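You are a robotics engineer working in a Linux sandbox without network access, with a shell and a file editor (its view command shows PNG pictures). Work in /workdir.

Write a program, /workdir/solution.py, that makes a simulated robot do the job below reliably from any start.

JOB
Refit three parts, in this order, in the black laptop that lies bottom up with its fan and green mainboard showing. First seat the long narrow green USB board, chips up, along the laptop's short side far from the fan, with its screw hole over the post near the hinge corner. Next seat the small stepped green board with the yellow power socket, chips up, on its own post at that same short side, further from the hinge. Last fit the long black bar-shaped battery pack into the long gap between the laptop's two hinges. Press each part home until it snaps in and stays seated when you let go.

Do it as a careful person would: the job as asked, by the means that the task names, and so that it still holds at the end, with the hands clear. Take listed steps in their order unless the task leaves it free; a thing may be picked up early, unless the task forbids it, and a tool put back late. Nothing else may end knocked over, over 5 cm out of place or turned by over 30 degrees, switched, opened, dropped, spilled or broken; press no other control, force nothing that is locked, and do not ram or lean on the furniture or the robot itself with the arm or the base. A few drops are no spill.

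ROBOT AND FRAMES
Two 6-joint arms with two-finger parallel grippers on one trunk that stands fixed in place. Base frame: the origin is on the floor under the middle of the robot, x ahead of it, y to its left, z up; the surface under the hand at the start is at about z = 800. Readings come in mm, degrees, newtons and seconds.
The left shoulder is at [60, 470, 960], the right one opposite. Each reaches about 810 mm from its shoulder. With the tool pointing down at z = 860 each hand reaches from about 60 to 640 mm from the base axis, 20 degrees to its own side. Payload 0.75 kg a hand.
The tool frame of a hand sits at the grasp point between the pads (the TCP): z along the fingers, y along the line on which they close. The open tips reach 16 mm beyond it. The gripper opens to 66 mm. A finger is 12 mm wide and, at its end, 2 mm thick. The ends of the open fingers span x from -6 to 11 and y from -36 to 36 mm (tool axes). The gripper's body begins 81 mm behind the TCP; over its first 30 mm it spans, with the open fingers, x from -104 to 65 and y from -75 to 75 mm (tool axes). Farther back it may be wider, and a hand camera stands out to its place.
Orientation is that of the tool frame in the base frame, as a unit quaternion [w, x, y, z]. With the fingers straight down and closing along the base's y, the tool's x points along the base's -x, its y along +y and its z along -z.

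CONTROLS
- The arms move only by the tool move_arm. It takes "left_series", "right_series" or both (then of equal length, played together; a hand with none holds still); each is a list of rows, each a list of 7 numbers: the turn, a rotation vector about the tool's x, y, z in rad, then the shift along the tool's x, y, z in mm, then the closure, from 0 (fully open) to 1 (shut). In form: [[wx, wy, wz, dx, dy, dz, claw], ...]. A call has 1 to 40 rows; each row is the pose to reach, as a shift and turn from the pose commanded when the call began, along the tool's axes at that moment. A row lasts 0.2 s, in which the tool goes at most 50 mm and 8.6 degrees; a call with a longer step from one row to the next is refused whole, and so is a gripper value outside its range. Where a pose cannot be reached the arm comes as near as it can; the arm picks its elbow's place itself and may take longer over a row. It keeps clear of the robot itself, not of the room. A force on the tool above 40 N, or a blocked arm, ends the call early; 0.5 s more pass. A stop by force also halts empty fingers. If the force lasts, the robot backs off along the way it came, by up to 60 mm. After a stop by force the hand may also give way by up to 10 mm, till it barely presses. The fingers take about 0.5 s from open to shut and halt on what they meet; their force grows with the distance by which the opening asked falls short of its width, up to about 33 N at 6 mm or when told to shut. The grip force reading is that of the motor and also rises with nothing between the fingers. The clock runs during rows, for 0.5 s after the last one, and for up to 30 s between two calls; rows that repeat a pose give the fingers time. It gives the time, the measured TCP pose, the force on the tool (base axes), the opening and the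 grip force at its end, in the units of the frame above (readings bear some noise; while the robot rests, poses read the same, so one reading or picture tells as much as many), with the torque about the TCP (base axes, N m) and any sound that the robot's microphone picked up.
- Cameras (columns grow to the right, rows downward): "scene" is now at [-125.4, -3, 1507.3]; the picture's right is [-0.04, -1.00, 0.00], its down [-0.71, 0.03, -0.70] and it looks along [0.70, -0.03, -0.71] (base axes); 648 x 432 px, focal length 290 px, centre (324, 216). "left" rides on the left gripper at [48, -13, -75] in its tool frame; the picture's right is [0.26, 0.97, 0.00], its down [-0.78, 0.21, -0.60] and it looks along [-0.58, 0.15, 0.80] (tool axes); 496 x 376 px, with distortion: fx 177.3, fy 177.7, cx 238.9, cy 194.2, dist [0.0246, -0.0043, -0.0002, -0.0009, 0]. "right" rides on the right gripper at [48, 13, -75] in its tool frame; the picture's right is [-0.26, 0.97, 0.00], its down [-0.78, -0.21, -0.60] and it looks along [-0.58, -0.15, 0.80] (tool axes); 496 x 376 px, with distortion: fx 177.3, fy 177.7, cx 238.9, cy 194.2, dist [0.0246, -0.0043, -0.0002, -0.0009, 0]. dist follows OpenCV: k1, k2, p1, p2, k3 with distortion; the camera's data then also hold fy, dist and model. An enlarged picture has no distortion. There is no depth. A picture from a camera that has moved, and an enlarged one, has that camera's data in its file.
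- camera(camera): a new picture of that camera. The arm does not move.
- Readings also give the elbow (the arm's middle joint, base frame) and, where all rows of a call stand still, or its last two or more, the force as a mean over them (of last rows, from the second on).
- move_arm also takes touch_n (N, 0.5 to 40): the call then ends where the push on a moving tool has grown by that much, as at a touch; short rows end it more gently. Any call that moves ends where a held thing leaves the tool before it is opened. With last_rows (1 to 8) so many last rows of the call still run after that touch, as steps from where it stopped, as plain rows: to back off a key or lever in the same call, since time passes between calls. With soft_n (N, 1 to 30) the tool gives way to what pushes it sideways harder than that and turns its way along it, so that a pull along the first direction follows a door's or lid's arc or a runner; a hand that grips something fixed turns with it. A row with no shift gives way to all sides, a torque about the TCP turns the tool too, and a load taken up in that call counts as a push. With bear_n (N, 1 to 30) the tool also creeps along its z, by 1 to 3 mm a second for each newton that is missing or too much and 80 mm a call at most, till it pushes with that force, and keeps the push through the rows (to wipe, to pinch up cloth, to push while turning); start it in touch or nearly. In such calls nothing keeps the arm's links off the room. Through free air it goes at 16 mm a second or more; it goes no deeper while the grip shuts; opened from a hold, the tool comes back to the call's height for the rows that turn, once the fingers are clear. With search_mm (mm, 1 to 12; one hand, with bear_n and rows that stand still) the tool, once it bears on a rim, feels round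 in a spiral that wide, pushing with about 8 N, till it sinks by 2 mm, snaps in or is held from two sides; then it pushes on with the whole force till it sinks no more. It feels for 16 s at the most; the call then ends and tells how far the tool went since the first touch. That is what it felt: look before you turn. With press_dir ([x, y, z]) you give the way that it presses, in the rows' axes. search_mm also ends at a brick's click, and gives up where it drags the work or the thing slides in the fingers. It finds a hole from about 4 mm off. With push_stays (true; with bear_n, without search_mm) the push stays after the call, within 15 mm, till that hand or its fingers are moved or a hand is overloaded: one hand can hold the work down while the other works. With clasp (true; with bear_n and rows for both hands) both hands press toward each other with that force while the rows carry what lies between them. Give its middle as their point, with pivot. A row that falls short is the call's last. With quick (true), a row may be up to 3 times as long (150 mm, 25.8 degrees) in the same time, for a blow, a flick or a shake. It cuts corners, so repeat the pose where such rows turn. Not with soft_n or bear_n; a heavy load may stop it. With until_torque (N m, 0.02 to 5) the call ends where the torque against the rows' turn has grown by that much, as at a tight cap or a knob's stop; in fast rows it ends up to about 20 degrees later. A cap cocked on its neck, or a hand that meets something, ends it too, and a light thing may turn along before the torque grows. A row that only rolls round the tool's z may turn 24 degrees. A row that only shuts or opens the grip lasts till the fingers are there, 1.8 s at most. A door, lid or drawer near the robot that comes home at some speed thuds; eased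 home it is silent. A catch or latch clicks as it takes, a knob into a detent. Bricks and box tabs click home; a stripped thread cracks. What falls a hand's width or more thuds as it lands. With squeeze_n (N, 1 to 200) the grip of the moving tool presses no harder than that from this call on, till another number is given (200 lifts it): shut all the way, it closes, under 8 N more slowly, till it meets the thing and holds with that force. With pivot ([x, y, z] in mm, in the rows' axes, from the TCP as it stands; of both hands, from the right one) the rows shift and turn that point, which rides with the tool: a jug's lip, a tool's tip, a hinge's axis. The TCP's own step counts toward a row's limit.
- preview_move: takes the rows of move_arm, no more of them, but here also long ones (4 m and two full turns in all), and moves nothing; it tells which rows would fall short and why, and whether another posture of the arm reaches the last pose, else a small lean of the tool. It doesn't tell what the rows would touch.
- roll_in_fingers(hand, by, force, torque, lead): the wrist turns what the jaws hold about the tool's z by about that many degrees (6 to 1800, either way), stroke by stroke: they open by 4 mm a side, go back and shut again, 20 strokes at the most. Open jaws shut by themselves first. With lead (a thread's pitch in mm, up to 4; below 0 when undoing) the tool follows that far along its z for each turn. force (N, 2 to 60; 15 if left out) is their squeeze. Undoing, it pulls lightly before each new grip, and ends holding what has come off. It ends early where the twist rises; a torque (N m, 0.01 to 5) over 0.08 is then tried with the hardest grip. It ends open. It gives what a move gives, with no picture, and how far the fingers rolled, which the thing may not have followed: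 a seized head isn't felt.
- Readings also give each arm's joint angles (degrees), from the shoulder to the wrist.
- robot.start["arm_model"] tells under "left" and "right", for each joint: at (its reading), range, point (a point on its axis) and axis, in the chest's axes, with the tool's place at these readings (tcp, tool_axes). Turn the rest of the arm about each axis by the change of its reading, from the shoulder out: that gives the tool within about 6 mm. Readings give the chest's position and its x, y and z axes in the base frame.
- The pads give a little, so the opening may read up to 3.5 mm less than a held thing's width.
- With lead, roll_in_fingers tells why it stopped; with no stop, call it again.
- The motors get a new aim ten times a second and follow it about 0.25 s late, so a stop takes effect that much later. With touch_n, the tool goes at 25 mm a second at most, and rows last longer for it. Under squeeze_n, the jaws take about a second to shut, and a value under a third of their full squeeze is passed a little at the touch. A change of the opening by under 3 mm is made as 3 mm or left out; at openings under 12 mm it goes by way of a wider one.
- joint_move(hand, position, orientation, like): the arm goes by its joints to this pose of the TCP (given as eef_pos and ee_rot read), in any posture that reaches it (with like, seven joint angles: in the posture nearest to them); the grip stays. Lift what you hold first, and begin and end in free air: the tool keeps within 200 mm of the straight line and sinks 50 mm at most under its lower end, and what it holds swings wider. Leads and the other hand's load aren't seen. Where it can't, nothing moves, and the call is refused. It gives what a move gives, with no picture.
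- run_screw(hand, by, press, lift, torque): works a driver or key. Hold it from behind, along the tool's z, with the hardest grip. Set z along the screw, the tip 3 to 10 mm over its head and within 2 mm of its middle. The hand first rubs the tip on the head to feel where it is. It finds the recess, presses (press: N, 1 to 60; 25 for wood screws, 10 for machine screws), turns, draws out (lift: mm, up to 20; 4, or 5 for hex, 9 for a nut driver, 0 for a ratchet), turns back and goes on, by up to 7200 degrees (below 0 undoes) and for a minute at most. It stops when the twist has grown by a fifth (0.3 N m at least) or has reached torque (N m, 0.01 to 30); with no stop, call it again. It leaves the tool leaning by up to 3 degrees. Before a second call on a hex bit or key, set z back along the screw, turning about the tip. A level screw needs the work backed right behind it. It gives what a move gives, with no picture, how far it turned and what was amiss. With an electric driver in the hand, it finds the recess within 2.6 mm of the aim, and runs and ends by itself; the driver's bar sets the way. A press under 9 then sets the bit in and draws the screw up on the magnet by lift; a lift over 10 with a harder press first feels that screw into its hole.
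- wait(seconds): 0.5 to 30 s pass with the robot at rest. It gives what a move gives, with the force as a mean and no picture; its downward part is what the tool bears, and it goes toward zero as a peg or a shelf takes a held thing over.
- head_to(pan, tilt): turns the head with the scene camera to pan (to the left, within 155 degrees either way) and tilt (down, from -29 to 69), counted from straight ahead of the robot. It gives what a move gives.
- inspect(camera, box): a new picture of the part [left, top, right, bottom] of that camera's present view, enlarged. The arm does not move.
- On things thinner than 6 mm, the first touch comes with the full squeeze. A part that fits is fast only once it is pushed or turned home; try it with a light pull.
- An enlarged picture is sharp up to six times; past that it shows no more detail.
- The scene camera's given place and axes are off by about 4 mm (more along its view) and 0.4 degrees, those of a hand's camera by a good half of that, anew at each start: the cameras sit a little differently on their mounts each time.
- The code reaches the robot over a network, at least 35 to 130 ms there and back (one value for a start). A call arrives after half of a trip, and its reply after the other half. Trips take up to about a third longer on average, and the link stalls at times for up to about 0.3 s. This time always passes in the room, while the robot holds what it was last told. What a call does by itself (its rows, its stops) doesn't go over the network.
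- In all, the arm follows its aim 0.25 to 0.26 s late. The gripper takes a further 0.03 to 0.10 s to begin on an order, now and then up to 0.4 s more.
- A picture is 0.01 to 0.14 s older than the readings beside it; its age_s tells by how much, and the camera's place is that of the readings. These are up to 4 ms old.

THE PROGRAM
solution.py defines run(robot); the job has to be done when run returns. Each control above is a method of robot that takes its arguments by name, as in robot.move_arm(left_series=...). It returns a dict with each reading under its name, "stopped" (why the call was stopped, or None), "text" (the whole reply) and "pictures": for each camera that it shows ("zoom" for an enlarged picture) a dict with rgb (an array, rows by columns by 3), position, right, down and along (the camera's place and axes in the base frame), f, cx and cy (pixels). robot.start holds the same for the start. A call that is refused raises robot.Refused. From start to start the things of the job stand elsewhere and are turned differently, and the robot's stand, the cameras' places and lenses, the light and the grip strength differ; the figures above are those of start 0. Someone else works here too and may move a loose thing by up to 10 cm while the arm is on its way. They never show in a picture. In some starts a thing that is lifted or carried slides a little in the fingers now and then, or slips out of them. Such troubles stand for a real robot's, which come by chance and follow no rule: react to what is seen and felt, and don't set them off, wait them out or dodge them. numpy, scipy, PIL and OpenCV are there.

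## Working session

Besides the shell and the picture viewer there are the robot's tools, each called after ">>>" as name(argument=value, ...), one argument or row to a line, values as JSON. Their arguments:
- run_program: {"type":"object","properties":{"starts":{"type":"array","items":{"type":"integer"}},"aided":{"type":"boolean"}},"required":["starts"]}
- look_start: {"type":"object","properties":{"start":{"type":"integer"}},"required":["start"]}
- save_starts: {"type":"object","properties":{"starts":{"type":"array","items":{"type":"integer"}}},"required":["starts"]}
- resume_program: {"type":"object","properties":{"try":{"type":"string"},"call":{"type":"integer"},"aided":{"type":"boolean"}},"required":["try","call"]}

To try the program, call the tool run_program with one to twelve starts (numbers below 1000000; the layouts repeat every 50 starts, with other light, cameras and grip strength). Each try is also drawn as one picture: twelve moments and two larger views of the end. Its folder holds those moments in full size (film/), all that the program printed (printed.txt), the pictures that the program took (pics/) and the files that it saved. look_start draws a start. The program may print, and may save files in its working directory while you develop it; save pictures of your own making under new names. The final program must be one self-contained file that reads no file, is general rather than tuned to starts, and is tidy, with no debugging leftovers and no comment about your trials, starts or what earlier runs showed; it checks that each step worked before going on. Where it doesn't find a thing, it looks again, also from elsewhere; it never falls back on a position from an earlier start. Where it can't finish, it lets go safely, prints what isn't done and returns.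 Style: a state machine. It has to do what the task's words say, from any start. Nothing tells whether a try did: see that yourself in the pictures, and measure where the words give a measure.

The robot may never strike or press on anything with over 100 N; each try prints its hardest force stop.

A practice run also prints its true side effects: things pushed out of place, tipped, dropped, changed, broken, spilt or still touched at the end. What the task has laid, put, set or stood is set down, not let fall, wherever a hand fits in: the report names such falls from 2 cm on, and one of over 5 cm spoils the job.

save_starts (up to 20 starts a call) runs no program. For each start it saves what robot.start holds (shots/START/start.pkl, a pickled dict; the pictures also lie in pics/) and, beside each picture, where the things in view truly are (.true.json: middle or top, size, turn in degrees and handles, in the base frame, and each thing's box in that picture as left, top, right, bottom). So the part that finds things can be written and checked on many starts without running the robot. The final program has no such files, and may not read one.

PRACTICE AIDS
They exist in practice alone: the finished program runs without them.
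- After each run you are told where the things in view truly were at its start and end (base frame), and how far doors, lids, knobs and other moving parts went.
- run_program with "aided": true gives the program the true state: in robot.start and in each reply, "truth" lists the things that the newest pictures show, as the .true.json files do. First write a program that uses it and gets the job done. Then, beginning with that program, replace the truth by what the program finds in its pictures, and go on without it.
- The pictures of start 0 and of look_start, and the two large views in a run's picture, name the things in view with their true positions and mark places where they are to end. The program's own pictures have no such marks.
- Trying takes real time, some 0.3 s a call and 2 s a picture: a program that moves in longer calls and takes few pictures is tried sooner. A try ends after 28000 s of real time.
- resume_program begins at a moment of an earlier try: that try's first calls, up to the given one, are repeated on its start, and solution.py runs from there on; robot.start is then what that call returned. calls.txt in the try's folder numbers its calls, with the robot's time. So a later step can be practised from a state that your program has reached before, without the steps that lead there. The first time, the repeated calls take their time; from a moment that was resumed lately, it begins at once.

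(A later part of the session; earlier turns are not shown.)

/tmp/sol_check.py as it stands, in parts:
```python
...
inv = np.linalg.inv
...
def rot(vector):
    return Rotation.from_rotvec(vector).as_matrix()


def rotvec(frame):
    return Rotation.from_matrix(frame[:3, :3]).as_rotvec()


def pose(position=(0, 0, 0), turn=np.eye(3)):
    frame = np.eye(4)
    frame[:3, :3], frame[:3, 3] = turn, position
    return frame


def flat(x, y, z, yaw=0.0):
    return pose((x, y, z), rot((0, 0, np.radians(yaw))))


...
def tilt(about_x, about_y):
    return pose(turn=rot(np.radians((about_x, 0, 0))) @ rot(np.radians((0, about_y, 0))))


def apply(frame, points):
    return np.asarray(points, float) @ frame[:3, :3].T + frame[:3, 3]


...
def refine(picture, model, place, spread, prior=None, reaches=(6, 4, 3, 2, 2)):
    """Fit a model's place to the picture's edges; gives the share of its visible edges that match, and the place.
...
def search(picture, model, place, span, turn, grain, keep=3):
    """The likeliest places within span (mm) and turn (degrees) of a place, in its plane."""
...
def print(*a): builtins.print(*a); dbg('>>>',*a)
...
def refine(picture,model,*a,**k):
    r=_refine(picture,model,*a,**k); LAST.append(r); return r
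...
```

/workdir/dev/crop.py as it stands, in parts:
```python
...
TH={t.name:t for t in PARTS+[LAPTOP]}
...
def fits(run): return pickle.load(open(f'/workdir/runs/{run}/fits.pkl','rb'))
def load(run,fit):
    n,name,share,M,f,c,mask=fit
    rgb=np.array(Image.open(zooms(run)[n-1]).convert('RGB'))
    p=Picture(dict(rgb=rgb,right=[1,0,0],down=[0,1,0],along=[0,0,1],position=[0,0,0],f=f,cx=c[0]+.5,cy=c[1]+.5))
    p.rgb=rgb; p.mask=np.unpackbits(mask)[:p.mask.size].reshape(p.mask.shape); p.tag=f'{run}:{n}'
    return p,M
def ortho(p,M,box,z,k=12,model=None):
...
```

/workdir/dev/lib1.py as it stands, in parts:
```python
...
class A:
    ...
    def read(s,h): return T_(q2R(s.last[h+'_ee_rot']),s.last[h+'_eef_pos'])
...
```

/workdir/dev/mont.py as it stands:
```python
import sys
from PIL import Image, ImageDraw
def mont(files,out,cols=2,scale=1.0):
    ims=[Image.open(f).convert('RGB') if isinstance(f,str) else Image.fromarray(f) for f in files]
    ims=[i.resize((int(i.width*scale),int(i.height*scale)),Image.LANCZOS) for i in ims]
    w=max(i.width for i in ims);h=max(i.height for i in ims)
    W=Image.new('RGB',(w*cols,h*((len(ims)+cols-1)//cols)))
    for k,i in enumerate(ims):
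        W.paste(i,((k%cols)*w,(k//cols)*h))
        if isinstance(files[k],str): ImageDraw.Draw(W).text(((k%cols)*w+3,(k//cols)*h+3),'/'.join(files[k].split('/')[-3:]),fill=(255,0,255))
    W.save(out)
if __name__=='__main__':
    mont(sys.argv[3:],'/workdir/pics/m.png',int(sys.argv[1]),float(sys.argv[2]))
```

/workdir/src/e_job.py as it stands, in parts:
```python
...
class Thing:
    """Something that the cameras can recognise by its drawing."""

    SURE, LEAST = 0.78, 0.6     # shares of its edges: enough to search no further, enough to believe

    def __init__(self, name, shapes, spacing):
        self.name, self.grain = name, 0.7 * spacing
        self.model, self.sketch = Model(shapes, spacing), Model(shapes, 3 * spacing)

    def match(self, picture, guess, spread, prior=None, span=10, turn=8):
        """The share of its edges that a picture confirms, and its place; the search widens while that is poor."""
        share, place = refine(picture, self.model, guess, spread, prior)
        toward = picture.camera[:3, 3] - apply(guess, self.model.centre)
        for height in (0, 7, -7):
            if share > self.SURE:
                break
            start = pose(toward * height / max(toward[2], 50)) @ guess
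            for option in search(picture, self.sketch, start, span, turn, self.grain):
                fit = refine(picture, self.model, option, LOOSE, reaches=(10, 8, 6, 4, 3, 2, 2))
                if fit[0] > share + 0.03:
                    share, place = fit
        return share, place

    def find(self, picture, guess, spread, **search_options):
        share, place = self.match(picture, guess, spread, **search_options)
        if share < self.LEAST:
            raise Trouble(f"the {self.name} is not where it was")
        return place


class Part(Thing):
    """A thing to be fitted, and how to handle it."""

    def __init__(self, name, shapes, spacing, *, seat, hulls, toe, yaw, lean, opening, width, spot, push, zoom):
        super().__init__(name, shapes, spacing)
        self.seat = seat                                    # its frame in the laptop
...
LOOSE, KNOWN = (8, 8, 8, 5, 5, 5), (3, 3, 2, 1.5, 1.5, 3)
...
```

View /workdir/pics/m.png

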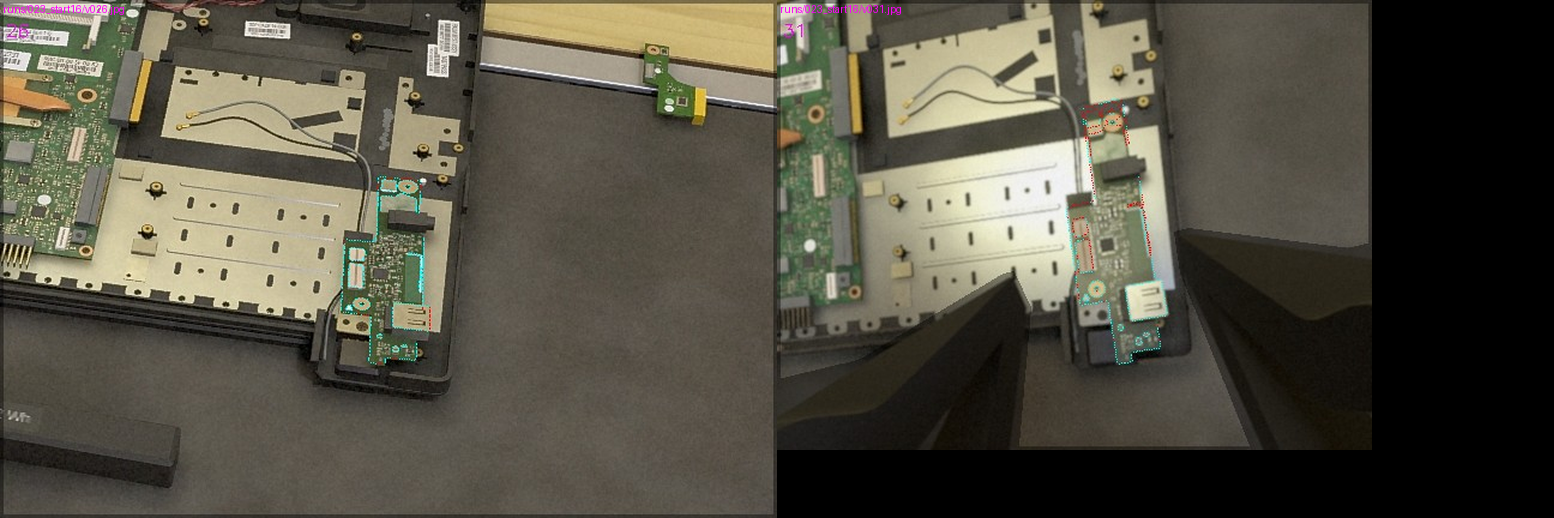

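```bash
cd /workdir && python3 - <<'E'
p='/workdir/src/e_job.py'; s=open(p).read()
old=s[s.index("        share, place = refine(picture, self.model, guess, spread, prior)"):s.index("    def find(self, picture")]
new='''        share, place = refine(picture, self.model, guess, spread, prior)
        chance = np.random.default_rng(0)
        for trial in range(3 + self.SHAKES):
            if share > (self.SURE if trial < 3 else self.LEAST + 0.1):
                break
            if trial < 3:
                options = search(picture, self.sketch, self.shifted(picture, guess, (0, 7, -7)[trial]), span, turn, self.grain)
            else:
                start = self.shifted(picture, guess, chance.normal(0, 7), chance.normal(0, 8, 2))
                options = search(picture, self.sketch, start, span, turn, self.grain, keep=1) if trial % 4 == 3 else []
                options.append(self.shifted(picture, place, chance.normal(0, 7), chance.normal(0, 6, 2), chance.choice(self.model.points)))
            for option in options:
                fit = refine(picture, self.model, option, LOOSE, reaches=(10, 8, 6, 4, 3, 2, 2))
                if fit[0] > share + 0.03:
                    share, place = fit
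        return share, place

    def shifted(self, picture, place, height, tilts=(0, 0), pivot=None):
        """A place tilted about a pivot and raised along the line of sight through it."""
        pivot = self.model.centre if pivot is None else pivot
        toward = picture.camera[:3, 3] - apply(place, pivot)
        return pose(toward * height / max(toward[2], 50)) @ place @ pose(pivot) @ tilt(*tilts) @ pose(-pivot)

'''
s=s.replace(old,new).replace("enough to believe\n","enough to believe\n    SHAKES = 40\n")
open(p,'w').write(s)
E
cat > dev/conv.py <<'E'
import sys,time; sys.path.insert(0,'/workdir/dev')
import crop
from crop import *
import re
rng=np.random.default_rng(1)
def approach_pics(run):
    out=[];on=False
    F=fits(run)
    for k,f in enumerate(F):
        if f[4]<900 and F[k-1][4]>900 or (f[4]<900 and f[1]!='laptop' and F[k-1][1]=='laptop' and F[k-2][1]!=f[1]): out.append(f)
    return out
if __name__=='__main__':
    crop.Thing.SHAKES=int(sys.argv[1]); tl=float(sys.argv[2])
    res={}
    for run in ['023_start18','023_start5','023_start4','023_start11','023_start12']:
        for f in approach_pics(run)[:4]:
            if f[2]<.65: continue
            T=TH[f[1]]; p,M=load(run,f); p.camera=inv(M); 
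            for k in range(3):
                a=rng.uniform(0,6.28); c=T.model.centre
                g=pose(c)@flat(*rng.uniform(-15,15,2),rng.uniform(-12,12),rng.uniform(-5,5))@tilt(tl*np.cos(a),tl*np.sin(a))@pose(-c)
                t=time.time(); s,P=T.match(p,g,LOOSE,span=45,turn=15); t=time.time()-t
                d=np.linalg.norm(apply(P,T.model.points)-T.model.points,axis=1).max()
                res.setdefault(T.name,[]).append((d<4,s>.6 and d>=4,t))
    for k,v in res.items(): v=np.array(v); print(sys.argv[1:],k,len(v),'ok',v[:,0].sum(),'false',v[:,1].sum(),'t %.1f max %.1f'%(v[:,2].mean(),v[:,2].max()))
    f=[f for f in fits('023_start16') if f[0]==31][0]; p,M=load('023_start16',f); p.camera=inv(M); T=TH[f[1]]
    s,P=T.match(p,inv(pose((-3.8,-13,-2.3),rot(np.radians([-2.3,5.8,-3.1])))),LOOSE,span=45,turn=15); print(s,P[:3,3],np.degrees(rotvec(P)))
E
(python3 dev/conv.py 0 8; python3 dev/conv.py 0 16) > /tmp/a.txt & (python3 dev/conv.py 40 8;  python3 dev/conv.py 40 16); wait; cat /tmp/a.txt
```

```text
['40', '8'] USB board 18 ok 18.0 false 0.0 t 0.1 max 0.1
['40', '8'] power socket board 27 ok 26.0 false 1.0 t 0.1 max 0.1
['40', '8'] battery pack 9 ok 7.0 false 2.0 t 0.1 max 0.2
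0.6496875192343724 [-0.25189771  0.13592644  0.09058961] [3.07115276 4.60136799 0.09792639]
['40', '16'] USB board 18 ok 18.0 false 0.0 t 0.2 max 0.4
['40', '16'] power socket board 27 ok 25.0 false 2.0 t 0.1 max 0.3
['40', '16'] battery pack 9 ok 5.0 false 4.0 t 0.2 max 0.3
0.6496875192343724 [-0.25189771  0.13592644  0.09058961] [3.07115276 4.60136799 0.09792639]
['0', '8'] USB board 18 ok 18.0 false 0.0 t 0.1 max 0.1
['0', '8'] power socket board 27 ok 26.0 false 1.0 t 0.1 max 0.1
['0', '8'] battery pack 9 ok 7.0 false 2.0 t 0.1 max 0.2
0.41643886344323144 [-0.13305647 -0.27470782  1.30726056] [-0.38737556  0.58335315 -0.35390228]
['0', '16'] USB board 18 ok 15.0 false 3.0 t 0.2 max 0.3
['0', '16'] power socket board 27 ok 25.0 false 2.0 t 0.1 max 0.3
['0', '16'] battery pack 9 ok 0.0 false 6.0 t 0.2 max 0.2
0.41643886344323144 [-0.13305647 -0.27470782  1.30726056] [-0.38737556  0.58335315 -0.35390228]
```

```bash
cd /workdir && sed -i 's/if share > (self.SURE if trial < 3 else self.LEAST + 0.1):/if share > self.SURE:/' src/e_job.py && (python3 dev/conv.py 40 8 & python3 dev/conv.py 40 16; wait) && python3 - <<'E'
import sys; sys.path.insert(0,'/workdir/dev')
import crop
from crop import *
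out=[]
for n in (31,40):
  f=[f for f in fits('023_start16') if f[0]==n][0]; p,M=load('023_start16',f); T=TH[f[1]]
  p.camera=inv(M)
  for sh in (40,200):
    crop.Thing.SHAKES=sh
    s,P=T.match(p,inv(pose((-3.8,-13,-2.3),rot(np.radians([-2.3,5.8,-3.1])))),LOOSE,span=45,turn=15); print(s,P[:3,3],np.degrees(rotvec(P)))
    out.append(ortho(p,M@P,(-36,82,-30,11),1,6,T.model))
mont(out,'/workdir/pics/m.png',4,1)
E
```

```text
['40', '8'] USB board 18 ok 18.0 false 0.0 t 0.1 max 0.1
['40', '8'] power socket board 27 ok 26.0 false 1.0 t 0.1 max 0.1
['40', '8'] battery pack 9 ok 6.0 false 3.0 t 0.4 max 0.8
0.6496875192343724 [-0.25189771  0.13592644  0.09058961] [3.07115276 4.60136799 0.09792639]
['40', '16'] USB board 18 ok 18.0 false 0.0 t 0.2 max 0.4
['40', '16'] power socket board 27 ok 25.0 false 2.0 t 0.1 max 0.4
['40', '16'] battery pack 9 ok 6.0 false 3.0 t 0.6 max 0.8
0.6496875192343724 [-0.25189771  0.13592644  0.09058961] [3.07115276 4.60136799 0.09792639]
0.6496875192343724 [-0.25189771  0.13592644  0.09058961] [3.07115276 4.60136799 0.09792639]
0.6496875192343724 [-0.25189771  0.13592644  0.09058961] [3.07115276 4.60136799 0.09792639]
0.6403821930044679 [-0.13639605  0.22772208 -0.59759965] [3.00191119 4.29942951 0.14282519]
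0.6403821930044679 [-0.13639605  0.22772208 -0.59759965] [3.00191119 4.29942951 0.14282519]
```

View /workdir/pics/m.png

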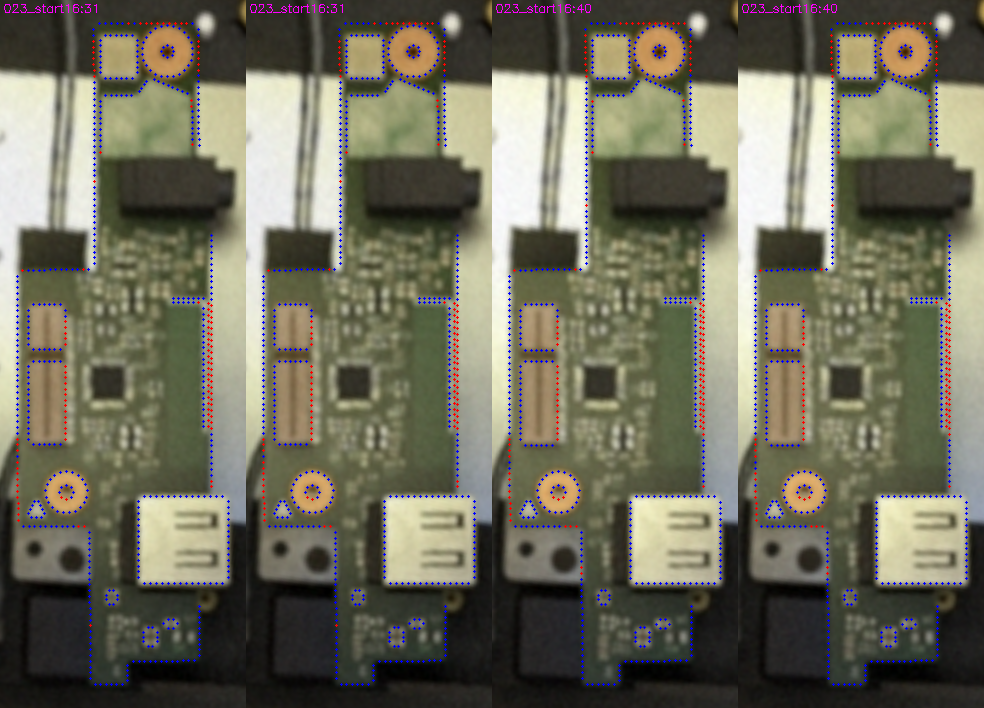

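```bash
cd /workdir; ls; cat mk; wc -l src/*; cat src/e_job.py
```

```text
dev
lg
mk
old
pics
runs
shots
sm
solution.py
src
start0
tab.py
#!/bin/bash
cd /workdir; cat src/{a_head,b_shapes,c_vision,d_arm,e_job}.py "$@" > solution.py; cp solution.py /tmp/sol_check.py; (cd /tmp; python3 -c "import sol_check")
   67 src/a_head.py
   90 src/b_shapes.py
  195 src/c_vision.py
  232 src/d_arm.py
  451 src/e_job.py
   67 src/exp1.py
   22 src/exp2.py
   60 src/exp3.py
   24 src/exp4.py
   20 src/exp5.py
   32 src/exp6.py
   66 src/x_debug.py
 1326 total


# ---------------------------------------------------------------- the things

class Thing:
    """Something that the cameras can recognise by its drawing."""

    SURE, LEAST = 0.78, 0.6     # shares of its edges: enough to search no further, enough to believe
    SHAKES = 40

    def __init__(self, name, shapes, spacing):
        self.name, self.grain = name, 0.7 * spacing
        self.model, self.sketch = Model(shapes, spacing), Model(shapes, 3 * spacing)

    def match(self, picture, guess, spread, prior=None, span=10, turn=8):
        """The share of its edges that a picture confirms, and its place; the search widens while that is poor."""
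        share, place = refine(picture, self.model, guess, spread, prior)
        chance = np.random.default_rng(0)
        for trial in range(3 + self.SHAKES):
            if share > self.SURE:
                break
            if trial < 3:
                options = search(picture, self.sketch, self.shifted(picture, guess, (0, 7, -7)[trial]), span, turn, self.grain)
            else:
                start = self.shifted(picture, guess, chance.normal(0, 7), chance.normal(0, 8, 2))
                options = search(picture, self.sketch, start, span, turn, self.grain, keep=1) if trial % 4 == 3 else []
                options.append(self.shifted(picture, place, chance.normal(0, 7), chance.normal(0, 6, 2), chance.choice(self.model.points)))
            for option in options:
                fit = refine(picture, self.model, option, LOOSE, reaches=(10, 8, 6, 4, 3, 2, 2))
                if fit[0] > share + 0.03:
                    share, place = fit
        return share, place

    def shifted(self, picture, place, height, tilts=(0, 0), pivot=None):
        """A place tilted about a pivot and raised along the line of sight through it."""
        pivot = self.model.centre if pivot is None else pivot
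        toward = picture.camera[:3, 3] - apply(place, pivot)
        return pose(toward * height / max(toward[2], 50)) @ place @ pose(pivot) @ tilt(*tilts) @ pose(-pivot)

    def find(self, picture, guess, spread, **search_options):
        share, place = self.match(picture, guess, spread, **search_options)
        if share < self.LEAST:
            raise Trouble(f"the {self.name} is not where it was")
        return place


class Part(Thing):
    """A thing to be fitted, and how to handle it."""

    def __init__(self, name, shapes, spacing, *, seat, hulls, toe, yaw, lean, opening, width, spot, push, zoom):
        super().__init__(name, shapes, spacing)
        self.seat = seat                                    # its frame in the laptop
        self.hulls = [corners(*hull) for hull in hulls]     # boxes round it, the body first
        self.toe, self.yaw, self.lean = toe, yaw, lean      # where and how the fingers take it
        self.opening, self.width = opening, width           # the grip before and after shutting
        self.spot = spot                                    # where a fingertip can press it
        self.push = push                                    # the hardest push through the grip, in N
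        self.zoom = zoom                                    # of a picture that shows it with enough of the laptop

    def misfit(self, error):
        """How far, sideways and upward, it is from its seat at this error."""
        shifts = apply(error, self.hulls[0]) - self.hulls[0]
        centre = shifts.mean(axis=0)
        return max(np.hypot(*centre[:2]), 0.6 * np.hypot(*shifts[:, :2].T).max()), centre[2]


LOOSE, KNOWN = (8, 8, 8, 5, 5, 5), (3, 3, 2, 1.5, 1.5, 3)
LAPTOP = Thing("laptop", LAPTOP_SHAPES, 2)
LAPTOP_SIZE, LAPTOP_FLOOR, LAPTOP_RIM, LAPTOP_TOP = np.array([118, 170]), 12, 15.5, 18
PARTS = [
    # The boards sit so near the laptop's rim that the fingers have to let go of them before the press.
    Part("USB board", USB_SHAPES, 1, seat=flat(-78.15, -142.35, 12.7), hulls=[(-33, 80, -28, 9, 0, 5)],
         toe=(-9, -19.4, 2.6), yaw=0, lean=35, opening=23, width=13, spot=(28, -10, 1), push=0, zoom=1.3),
    Part("power socket board", JACK_SHAPES, 0.7, seat=flat(40.75, -143.85, 10.3), hulls=[(-40, 5, -25, 5, 0, 6)],
         toe=(-29.5, -13.7, 2.9), yaw=0, lean=35, opening=30, width=19.4, spot=(-22, -10, 5.3), push=0, zoom=1.3),
    # The battery is lowered a little off the wall of its gap.
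    Part("battery pack", BATTERY_SHAPES, 1, seat=flat(-109, -0.3, 7.2),
         hulls=[(-10, 10, -114, 114, 0, 18), (0, 26, 1, 25, 4, 12)],
         toe=(0, -5, 8), yaw=-90, lean=25, opening=36, width=18.5, spot=(0, 0, 18), push=25, zoom=1.05),
]


# ---------------------------------------------------------------- the job

class Job:
    """The state machine: each state does one step, checks it and returns the next state."""

    PARKS = {"left": (430, 380, 1040), "right": (430, -330, 1040)}
    VIEWS = ((480, -170), (450, 170))
    ATTEMPTS = 10           # setbacks borne for one part
    TOUCH = 9               # N; an upward force reading beyond the joints' friction
    EASY, STRAINED = 50, 33  # the elbow's bend in degrees

    def __init__(self, robot):
        self.link = Link(robot)
        self.arms = {side: Arm(self.link, side) for side in self.PARKS}
        self.arm = self.arms["right"]
        self.todo = list(PARTS)
        self.surveyed = {}      # rough places of the things
        self.laptop = None      # the laptop, the present part and the table's height by the working hand's camera
        self.place = None
        self.table = TABLE
        self.grasp_pose = None  # the tool in the part's frame, as planned
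        self.held = None        # the part in the tool's frame, while it is gripped
        self.berth = None       # where on the table the part can be laid down
        self.relayed = False    # whether it is on its way to the other hand
        self.pressed = False
        self.setbacks = 0

    @property
    def part(self):
        return self.todo[0]

    @property
    def seat(self):
        return self.laptop @ self.part.seat

    @property
    def snapped(self):
        return self.link.sounds[-1:] == ["snap"]

    def run(self):
        state = self.prepare
        while state:
            try:
                state = state()
            except Trouble as trouble:
                self.set_back(f"{state.__name__}: {trouble}")
                state = self.recover if self.setbacks < self.ATTEMPTS + 5 else None
        print("Not done: " + ", ".join(part.name for part in self.todo) if self.todo else "All three parts are seated.")

    def set_back(self, reason):
        print(reason)
        self.setbacks += 1

    # ---- states

    def prepare(self):
        """Take both hands out of the head camera's way and measure their cameras."""
        for arm in self.arms.values():
            for lean in (55, 65, 45):
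                self.park(arm, lean)
                if arm.calibrate():
                    break
        return self.survey

    def survey(self):
        """Find the laptop and the parts with the head camera."""
        self.link("head_to", pan=(0, 12, -12)[self.setbacks % 3], tilt=50)
        camera = camera_frame(self.link("camera", camera="scene")["pictures"]["scene"])

        def look(point, zoom):
            return self.link.enlarge("scene", camera, point, zoom)

        for thing in (LAPTOP, *self.todo):
            stops = [(500, 30, 2)] if thing is LAPTOP else [(*stop, 5) for stop in self.last_seen(thing)]
            stops += [(*view, 3) for view in self.VIEWS]
            if not any(self.spot(thing, look, *stop) for stop in stops):
                if thing is LAPTOP:
                    raise Trouble("the laptop is not in sight")
                if thing is self.part:
                    return self.seek
        return self.plan

    def seek(self):
        """Look for the part from close by, with the hands' cameras."""
        laptop = self.surveyed[LAPTOP]
        for x, y in (*self.last_seen(self.part), (laptop @ self.part.seat)[:2, 3], *self.VIEWS):
            views = [(arm, flat(x, y, TABLE + 130, arm.bearing((x, y))) @ hand((-60, 0, 0), 0, 35))
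                     for arm in self.arms.values()]
            arm, view = max(views, key=lambda option: option[0].bend(option[1]))
            self.change_to(arm)
            arm.swing(view)
            arm.grip(66)
            if self.spot(self.part, lambda point, zoom: arm.look(point, zoom / 3), x, y, 4.5):
                return self.plan
        raise Trouble(f"the {self.part.name} is not in sight")

    def plan(self):
        """Choose the arm and its lean; where no arm reaches both the part and its seat, choose a place between."""
        if self.part not in self.surveyed:
            return self.recover
        self.laptop, self.place = self.surveyed[LAPTOP], self.surveyed[self.part]
        ease, arm, self.grasp_pose = self.choose_grasp(self.place, self.seat)
        self.relayed, self.pressed = False, False
        if ease < self.STRAINED:
            for x in (-90, -40, 10):
                berth = self.laptop @ flat(x, -LAPTOP_SIZE[1] - 30, 0)
                first, second = self.choose_grasp(self.place, berth), self.choose_grasp(berth, self.seat)
                if min(first[0], second[0]) > ease + 5:
                    ease, (_, arm, self.grasp_pose) = min(first[0], second[0]), first
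                    self.berth, self.relayed = berth, True
        if not ease:
            raise Trouble(f"the {self.part.name} is out of reach")
        self.change_to(arm)
        return self.approach

    def approach(self):
        """Bring the hand over the part and find it with the hand's camera."""
        arm, part = self.arm, self.part
        grasp = self.place @ self.grasp_pose
        arm.swing(arm.above(grasp, 110))
        arm.move(arm.above(grasp, 55))
        arm.grip(part.opening + 20)
        picture = arm.look(apply(self.place, part.model.centre), 1.8)
        self.place = part.find(picture, self.place, LOOSE, span=45, turn=15)
        return self.inspect if self.over_laptop(apply(self.place, part.model.centre)) else self.grasp

    def grasp(self):
        """Lower the open fingers round the part and shut them."""
        arm, part = self.arm, self.part
        arm.grip(part.opening)
        self.steer(self.sight_grasp, clear=8, tolerance=1.6, heights=(-0.9, 0.9))
        arm.grip(0)
        if abs(arm.opening - part.width) > 2.6:
            raise Trouble(f"the fingers missed the {part.name}")
        self.sight_grasp()
        self.held = inv(arm.pose) @ self.place
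        centre = apply(self.place, part.model.centre)
        self.table = centre[2] - part.model.centre[2] - LAPTOP_FLOOR * self.over_laptop(centre)
        if self.berth is None or not (self.relayed or self.over_laptop(centre, 20)):
            self.berth = self.place
        return self.lay_down if self.relayed else self.carry

    def carry(self):
        """Bring the part over its seat."""
        self.transport(self.seat)
        return self.land

    def land(self):
        """Lower the part on to its seat and, if it bears that, push it home through the grip."""
        self.pressed = False
        for tries_left in (2, 1, 0):
            self.steer(self.sight_seat, clear=6, tolerance=0.8, heights=(-5, 1.5 if not self.part.push else 2.0))
            if not self.part.push or self.push(self.part.push) or not tries_left:
                break
            self.arm.move(self.arm.above(self.arm.pose, 8), step=4)
        return self.release

    def release(self):
        """Let go and rise."""
        arm = self.arm
        self.place, self.held = arm.pose @ self.held, None
        arm.grip(self.part.opening)
        arm.move(arm.above(arm.pose, 25), step=6)
        return self.inspect

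    def inspect(self):
        """With the hand off the part, decide whether it is done, needs a press or has to be laid anew."""
        self.arm.grip(self.part.opening + 10)
        self.surveyed[self.part] = self.place
        across, height = self.sight_lying()
        if self.snapped:
            if across > 3 or height > 3:
                raise Trouble(f"the {self.part.name} was heard to snap in but is not seen in its seat")
            return self.next_part
        if across < 2.5 and height < 4 and not self.pressed:
            return self.press
        self.set_back(f"the {self.part.name} has to be laid anew")
        return self.grasp if self.setbacks < self.ATTEMPTS else self.finish

    def press(self):
        """Press the part home with the shut fingertips."""
        arm, part = self.arm, self.part
        self.pressed = True
        tips = [hand(part.spot, part.yaw + turn, lean) for turn in (0, 20, -20, 40, -40) for lean in (part.lean, 40)]
        tip = max(tips, key=lambda option: min(self.ease(arm, self.place @ option), self.EASY + 10))
        arm.settle(up(15) @ self.place @ tip)
        self.sight_lying()
        arm.grip(0)
        arm.settle(up(6) @ self.place @ tip)
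        for height in (3, 0, -2):
            if arm.force[2] < self.TOUCH and not self.snapped:
                arm.nudge(up(height) @ self.place @ tip)
        self.push(25)
        arm.move(arm.above(arm.pose, 25), step=6)
        return self.inspect

    def next_part(self):
        self.todo.pop(0)
        self.link.sounds.clear()
        self.setbacks, self.berth = 0, None
        self.arm.move(self.arm.above(self.arm.pose, 60))
        return self.plan if self.todo else self.finish

    def lay_down(self):
        """Set the held part down on the table."""
        arm = self.arm
        self.transport(self.berth)
        goal = flat(*self.berth[:2, 3], self.table, heading(self.berth)) @ inv(self.held)
        arm.settle(up(10) @ goal)
        for height in range(6, -16, -2):
            if arm.force[2] < self.TOUCH:
                arm.nudge(up(height) @ goal)
        self.surveyed[self.part], self.held = arm.pose @ self.held, None
        return self.recover

    def recover(self):
        """Get the hand free and look at everything anew."""
        arm = self.arm
        if self.held is not None:
            if arm.opening > self.part.width - 4 and self.setbacks < self.ATTEMPTS + 2:
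                return self.release if self.snapped else self.lay_down
            self.surveyed[self.part], self.held = arm.pose @ self.held, None
        self.withdraw(arm)
        return self.survey if self.todo and self.setbacks < self.ATTEMPTS else self.finish

    def finish(self):
        """Take the hands clear."""
        for arm in self.arms.values():
            self.withdraw(arm)

    # ---- moves that the states share

    def park(self, arm, lean=55):
        arm.swing(flat(*self.PARKS[arm.side], 180) @ tilt(180, -lean))

    def withdraw(self, arm):
        """Take a hand from wherever it is to its parking place."""
        if arm.pose[2, 3] < TABLE + 60:
            arm.grip(arm.opening + 7)
            arm.move(arm.above(arm.pose, 30), step=8)
        if arm.pose[2, 3] < TABLE + 120:
            arm.move(arm.above(arm.pose, 60))
        self.park(arm)

    def change_to(self, arm):
        if arm is not self.arm:
            self.withdraw(self.arm)
            self.arm = arm

    def transport(self, place):
        """Lift the held part just clear of the laptop and bring it over a place."""
        arm, part = self.arm, self.part
        lowest = apply(arm.pose @ self.held, part.hulls[0])[:, 2].min()
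        arm.move(arm.above(arm.pose, max(self.table + LAPTOP_TOP + 14 - lowest, 0)), step=8)
        self.check_grip()
        now = arm.pose @ self.held
        over = flat(0, 0, 0, heading(place) - heading(now)) @ now
        over[:3, 3] = (*place[:2, 3], now[2, 3])
        arm.move(over @ inv(self.held), step=20)
        self.check_grip()

    def steer(self, sight, clear, tolerance, heights):
        """Come down on the goal that sight measures; below the height clear, only while in line with it."""
        arm = self.arm
        for count in range(30):
            goal, across, height = sight()
            slack = 1 + count / 20
            touching = height < clear and arm.force[2] > self.TOUCH
            down = heights[0] * slack < height < heights[1] * slack + (1 if touching else 0)
            if self.snapped or down and across < tolerance * slack:
                return
            if height > clear + 14:
                arm.settle(up(clear + 8) @ goal)
            elif height > clear + 3 or across > 3 * tolerance or touching:
                arm.settle(up(clear) @ goal)
            elif across > tolerance * slack:
                arm.nudge(up(max(height, 3.5)) @ goal)
            else:
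                arm.nudge(up(max(height - 3, 0)) @ goal)
        raise Trouble("the hand does not come down where it should")

    def push(self, force):
        """Press down ever harder until the part snaps in, then ease off; tells whether it did."""
        arm, aim, down = self.arm, self.arm.aim, -self.laptop[:3, 2]
        for newtons in range(4, force + 1, 3):
            if self.snapped or np.linalg.norm(arm.force) > 33:
                break
            arm.lean_on(aim, newtons * down)
        arm.lean_on(aim, 2 * down)
        return self.snapped

    # ---- choices and checks

    def over_laptop(self, point, margin=0):
        return np.all(np.abs(apply(inv(self.surveyed[LAPTOP]), point)[:2]) < LAPTOP_SIZE + margin)

    def ease(self, arm, tool):
        """The elbow's bend at a tool pose; 0 where it is out of reach or the gripper's body would touch."""
        heel = apply(tool, HEEL)
        return arm.bend(tool) * (heel[2] > TABLE + 4 + LAPTOP_TOP * self.over_laptop(heel, 10))

    def choose_grasp(self, start, end):
        """The ease, arm and grasp that best take the part from one place to another."""
        part, options = self.part, []
        for arm in self.arms.values():
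            for lean in (15, 25, 30, 35, 38, 41):
                grasp = hand(part.toe, part.yaw, lean)
                ease = min(self.ease(arm, place @ grasp) for place in (start, end))
                options.append(((min(ease, self.EASY), -abs(lean - part.lean), ease), arm, grasp))
        merit, arm, grasp = max(options, key=lambda option: option[0])
        return merit[0], arm, grasp

    def check_grip(self):
        if self.arm.opening < self.part.width - 4:
            raise Trouble(f"the {self.part.name} has slipped out")

    # ---- looks

    def last_seen(self, thing):
        return [apply(self.surveyed[thing], thing.model.centre)[:2]] if thing in self.surveyed else []

    def spot(self, thing, look, x, y, zoom):
        """Search the view round x, y for a thing and note its place; tells whether it is there."""
        whole = thing is LAPTOP
        view = look((x, y, TABLE), zoom)
        for option in search(view, thing.sketch, flat(x, y, TABLE), 850 / zoom, 180, 3 if whole else 1.5):
            picture = look(apply(option, thing.model.centre), 4 if whole else 6)
            share, place = thing.match(picture, option, LOOSE, span=6)
            if share > thing.LEAST:
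                eye, centre = picture.camera[:3, 3], apply(place, thing.model.centre)
                height = TABLE + thing.model.centre[2] + (0 if whole else LAPTOP_FLOOR * self.over_laptop(centre))
                centre = eye + (centre - eye) * (height - eye[2]) / (centre - eye)[2]
                self.surveyed[thing] = flat(*centre, heading(place)) @ pose(-thing.model.centre)
                return True
        return False

    def sight_grasp(self):
        """Look at the part; gives the tool's goal and how far, sideways and upward, the fingers are from it."""
        arm, part = self.arm, self.part
        self.place = part.find(arm.look(apply(self.place, part.model.centre), 1.6), self.place, KNOWN)
        miss = apply(inv(self.place) @ arm.pose, TOE) - part.toe
        return self.place @ self.grasp_pose, np.hypot(*miss[:2]), miss[2]

    def sight_both(self, guess, prior=None):
        """Measure the part and the laptop in one picture; gives how far the part is from its seat."""
        part = self.part
        middle = apply(guess, part.model.centre)
        inward = self.laptop[:3, 3] - middle
        picture = self.arm.look(middle + 18 * inward / np.linalg.norm(inward), part.zoom)
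        self.place = part.find(picture, guess, KNOWN, prior=prior)
        for hull in part.hulls:
            picture.hide(apply(self.place, hull))
        self.laptop = LAPTOP.find(picture, self.laptop, LOOSE, span=45)
        return part.misfit(inv(self.seat) @ self.place)

    def sight_seat(self):
        """Look at the held part; gives the tool's goal and how far, sideways and upward, the part is from its seat."""
        self.check_grip()
        across, height = self.sight_both(self.arm.pose @ self.held)
        self.held = inv(self.arm.pose) @ self.place
        short = max(LAPTOP_RIM - apply(self.part.seat @ inv(self.held), TOE)[2], 0)     # the fingertips stay over the rim
        return up(short) @ self.seat @ inv(self.held), across, height - short

    def sight_lying(self):
        return self.sight_both(self.place, prior=self.seat)


def run(robot):
    Job(robot).run()
```

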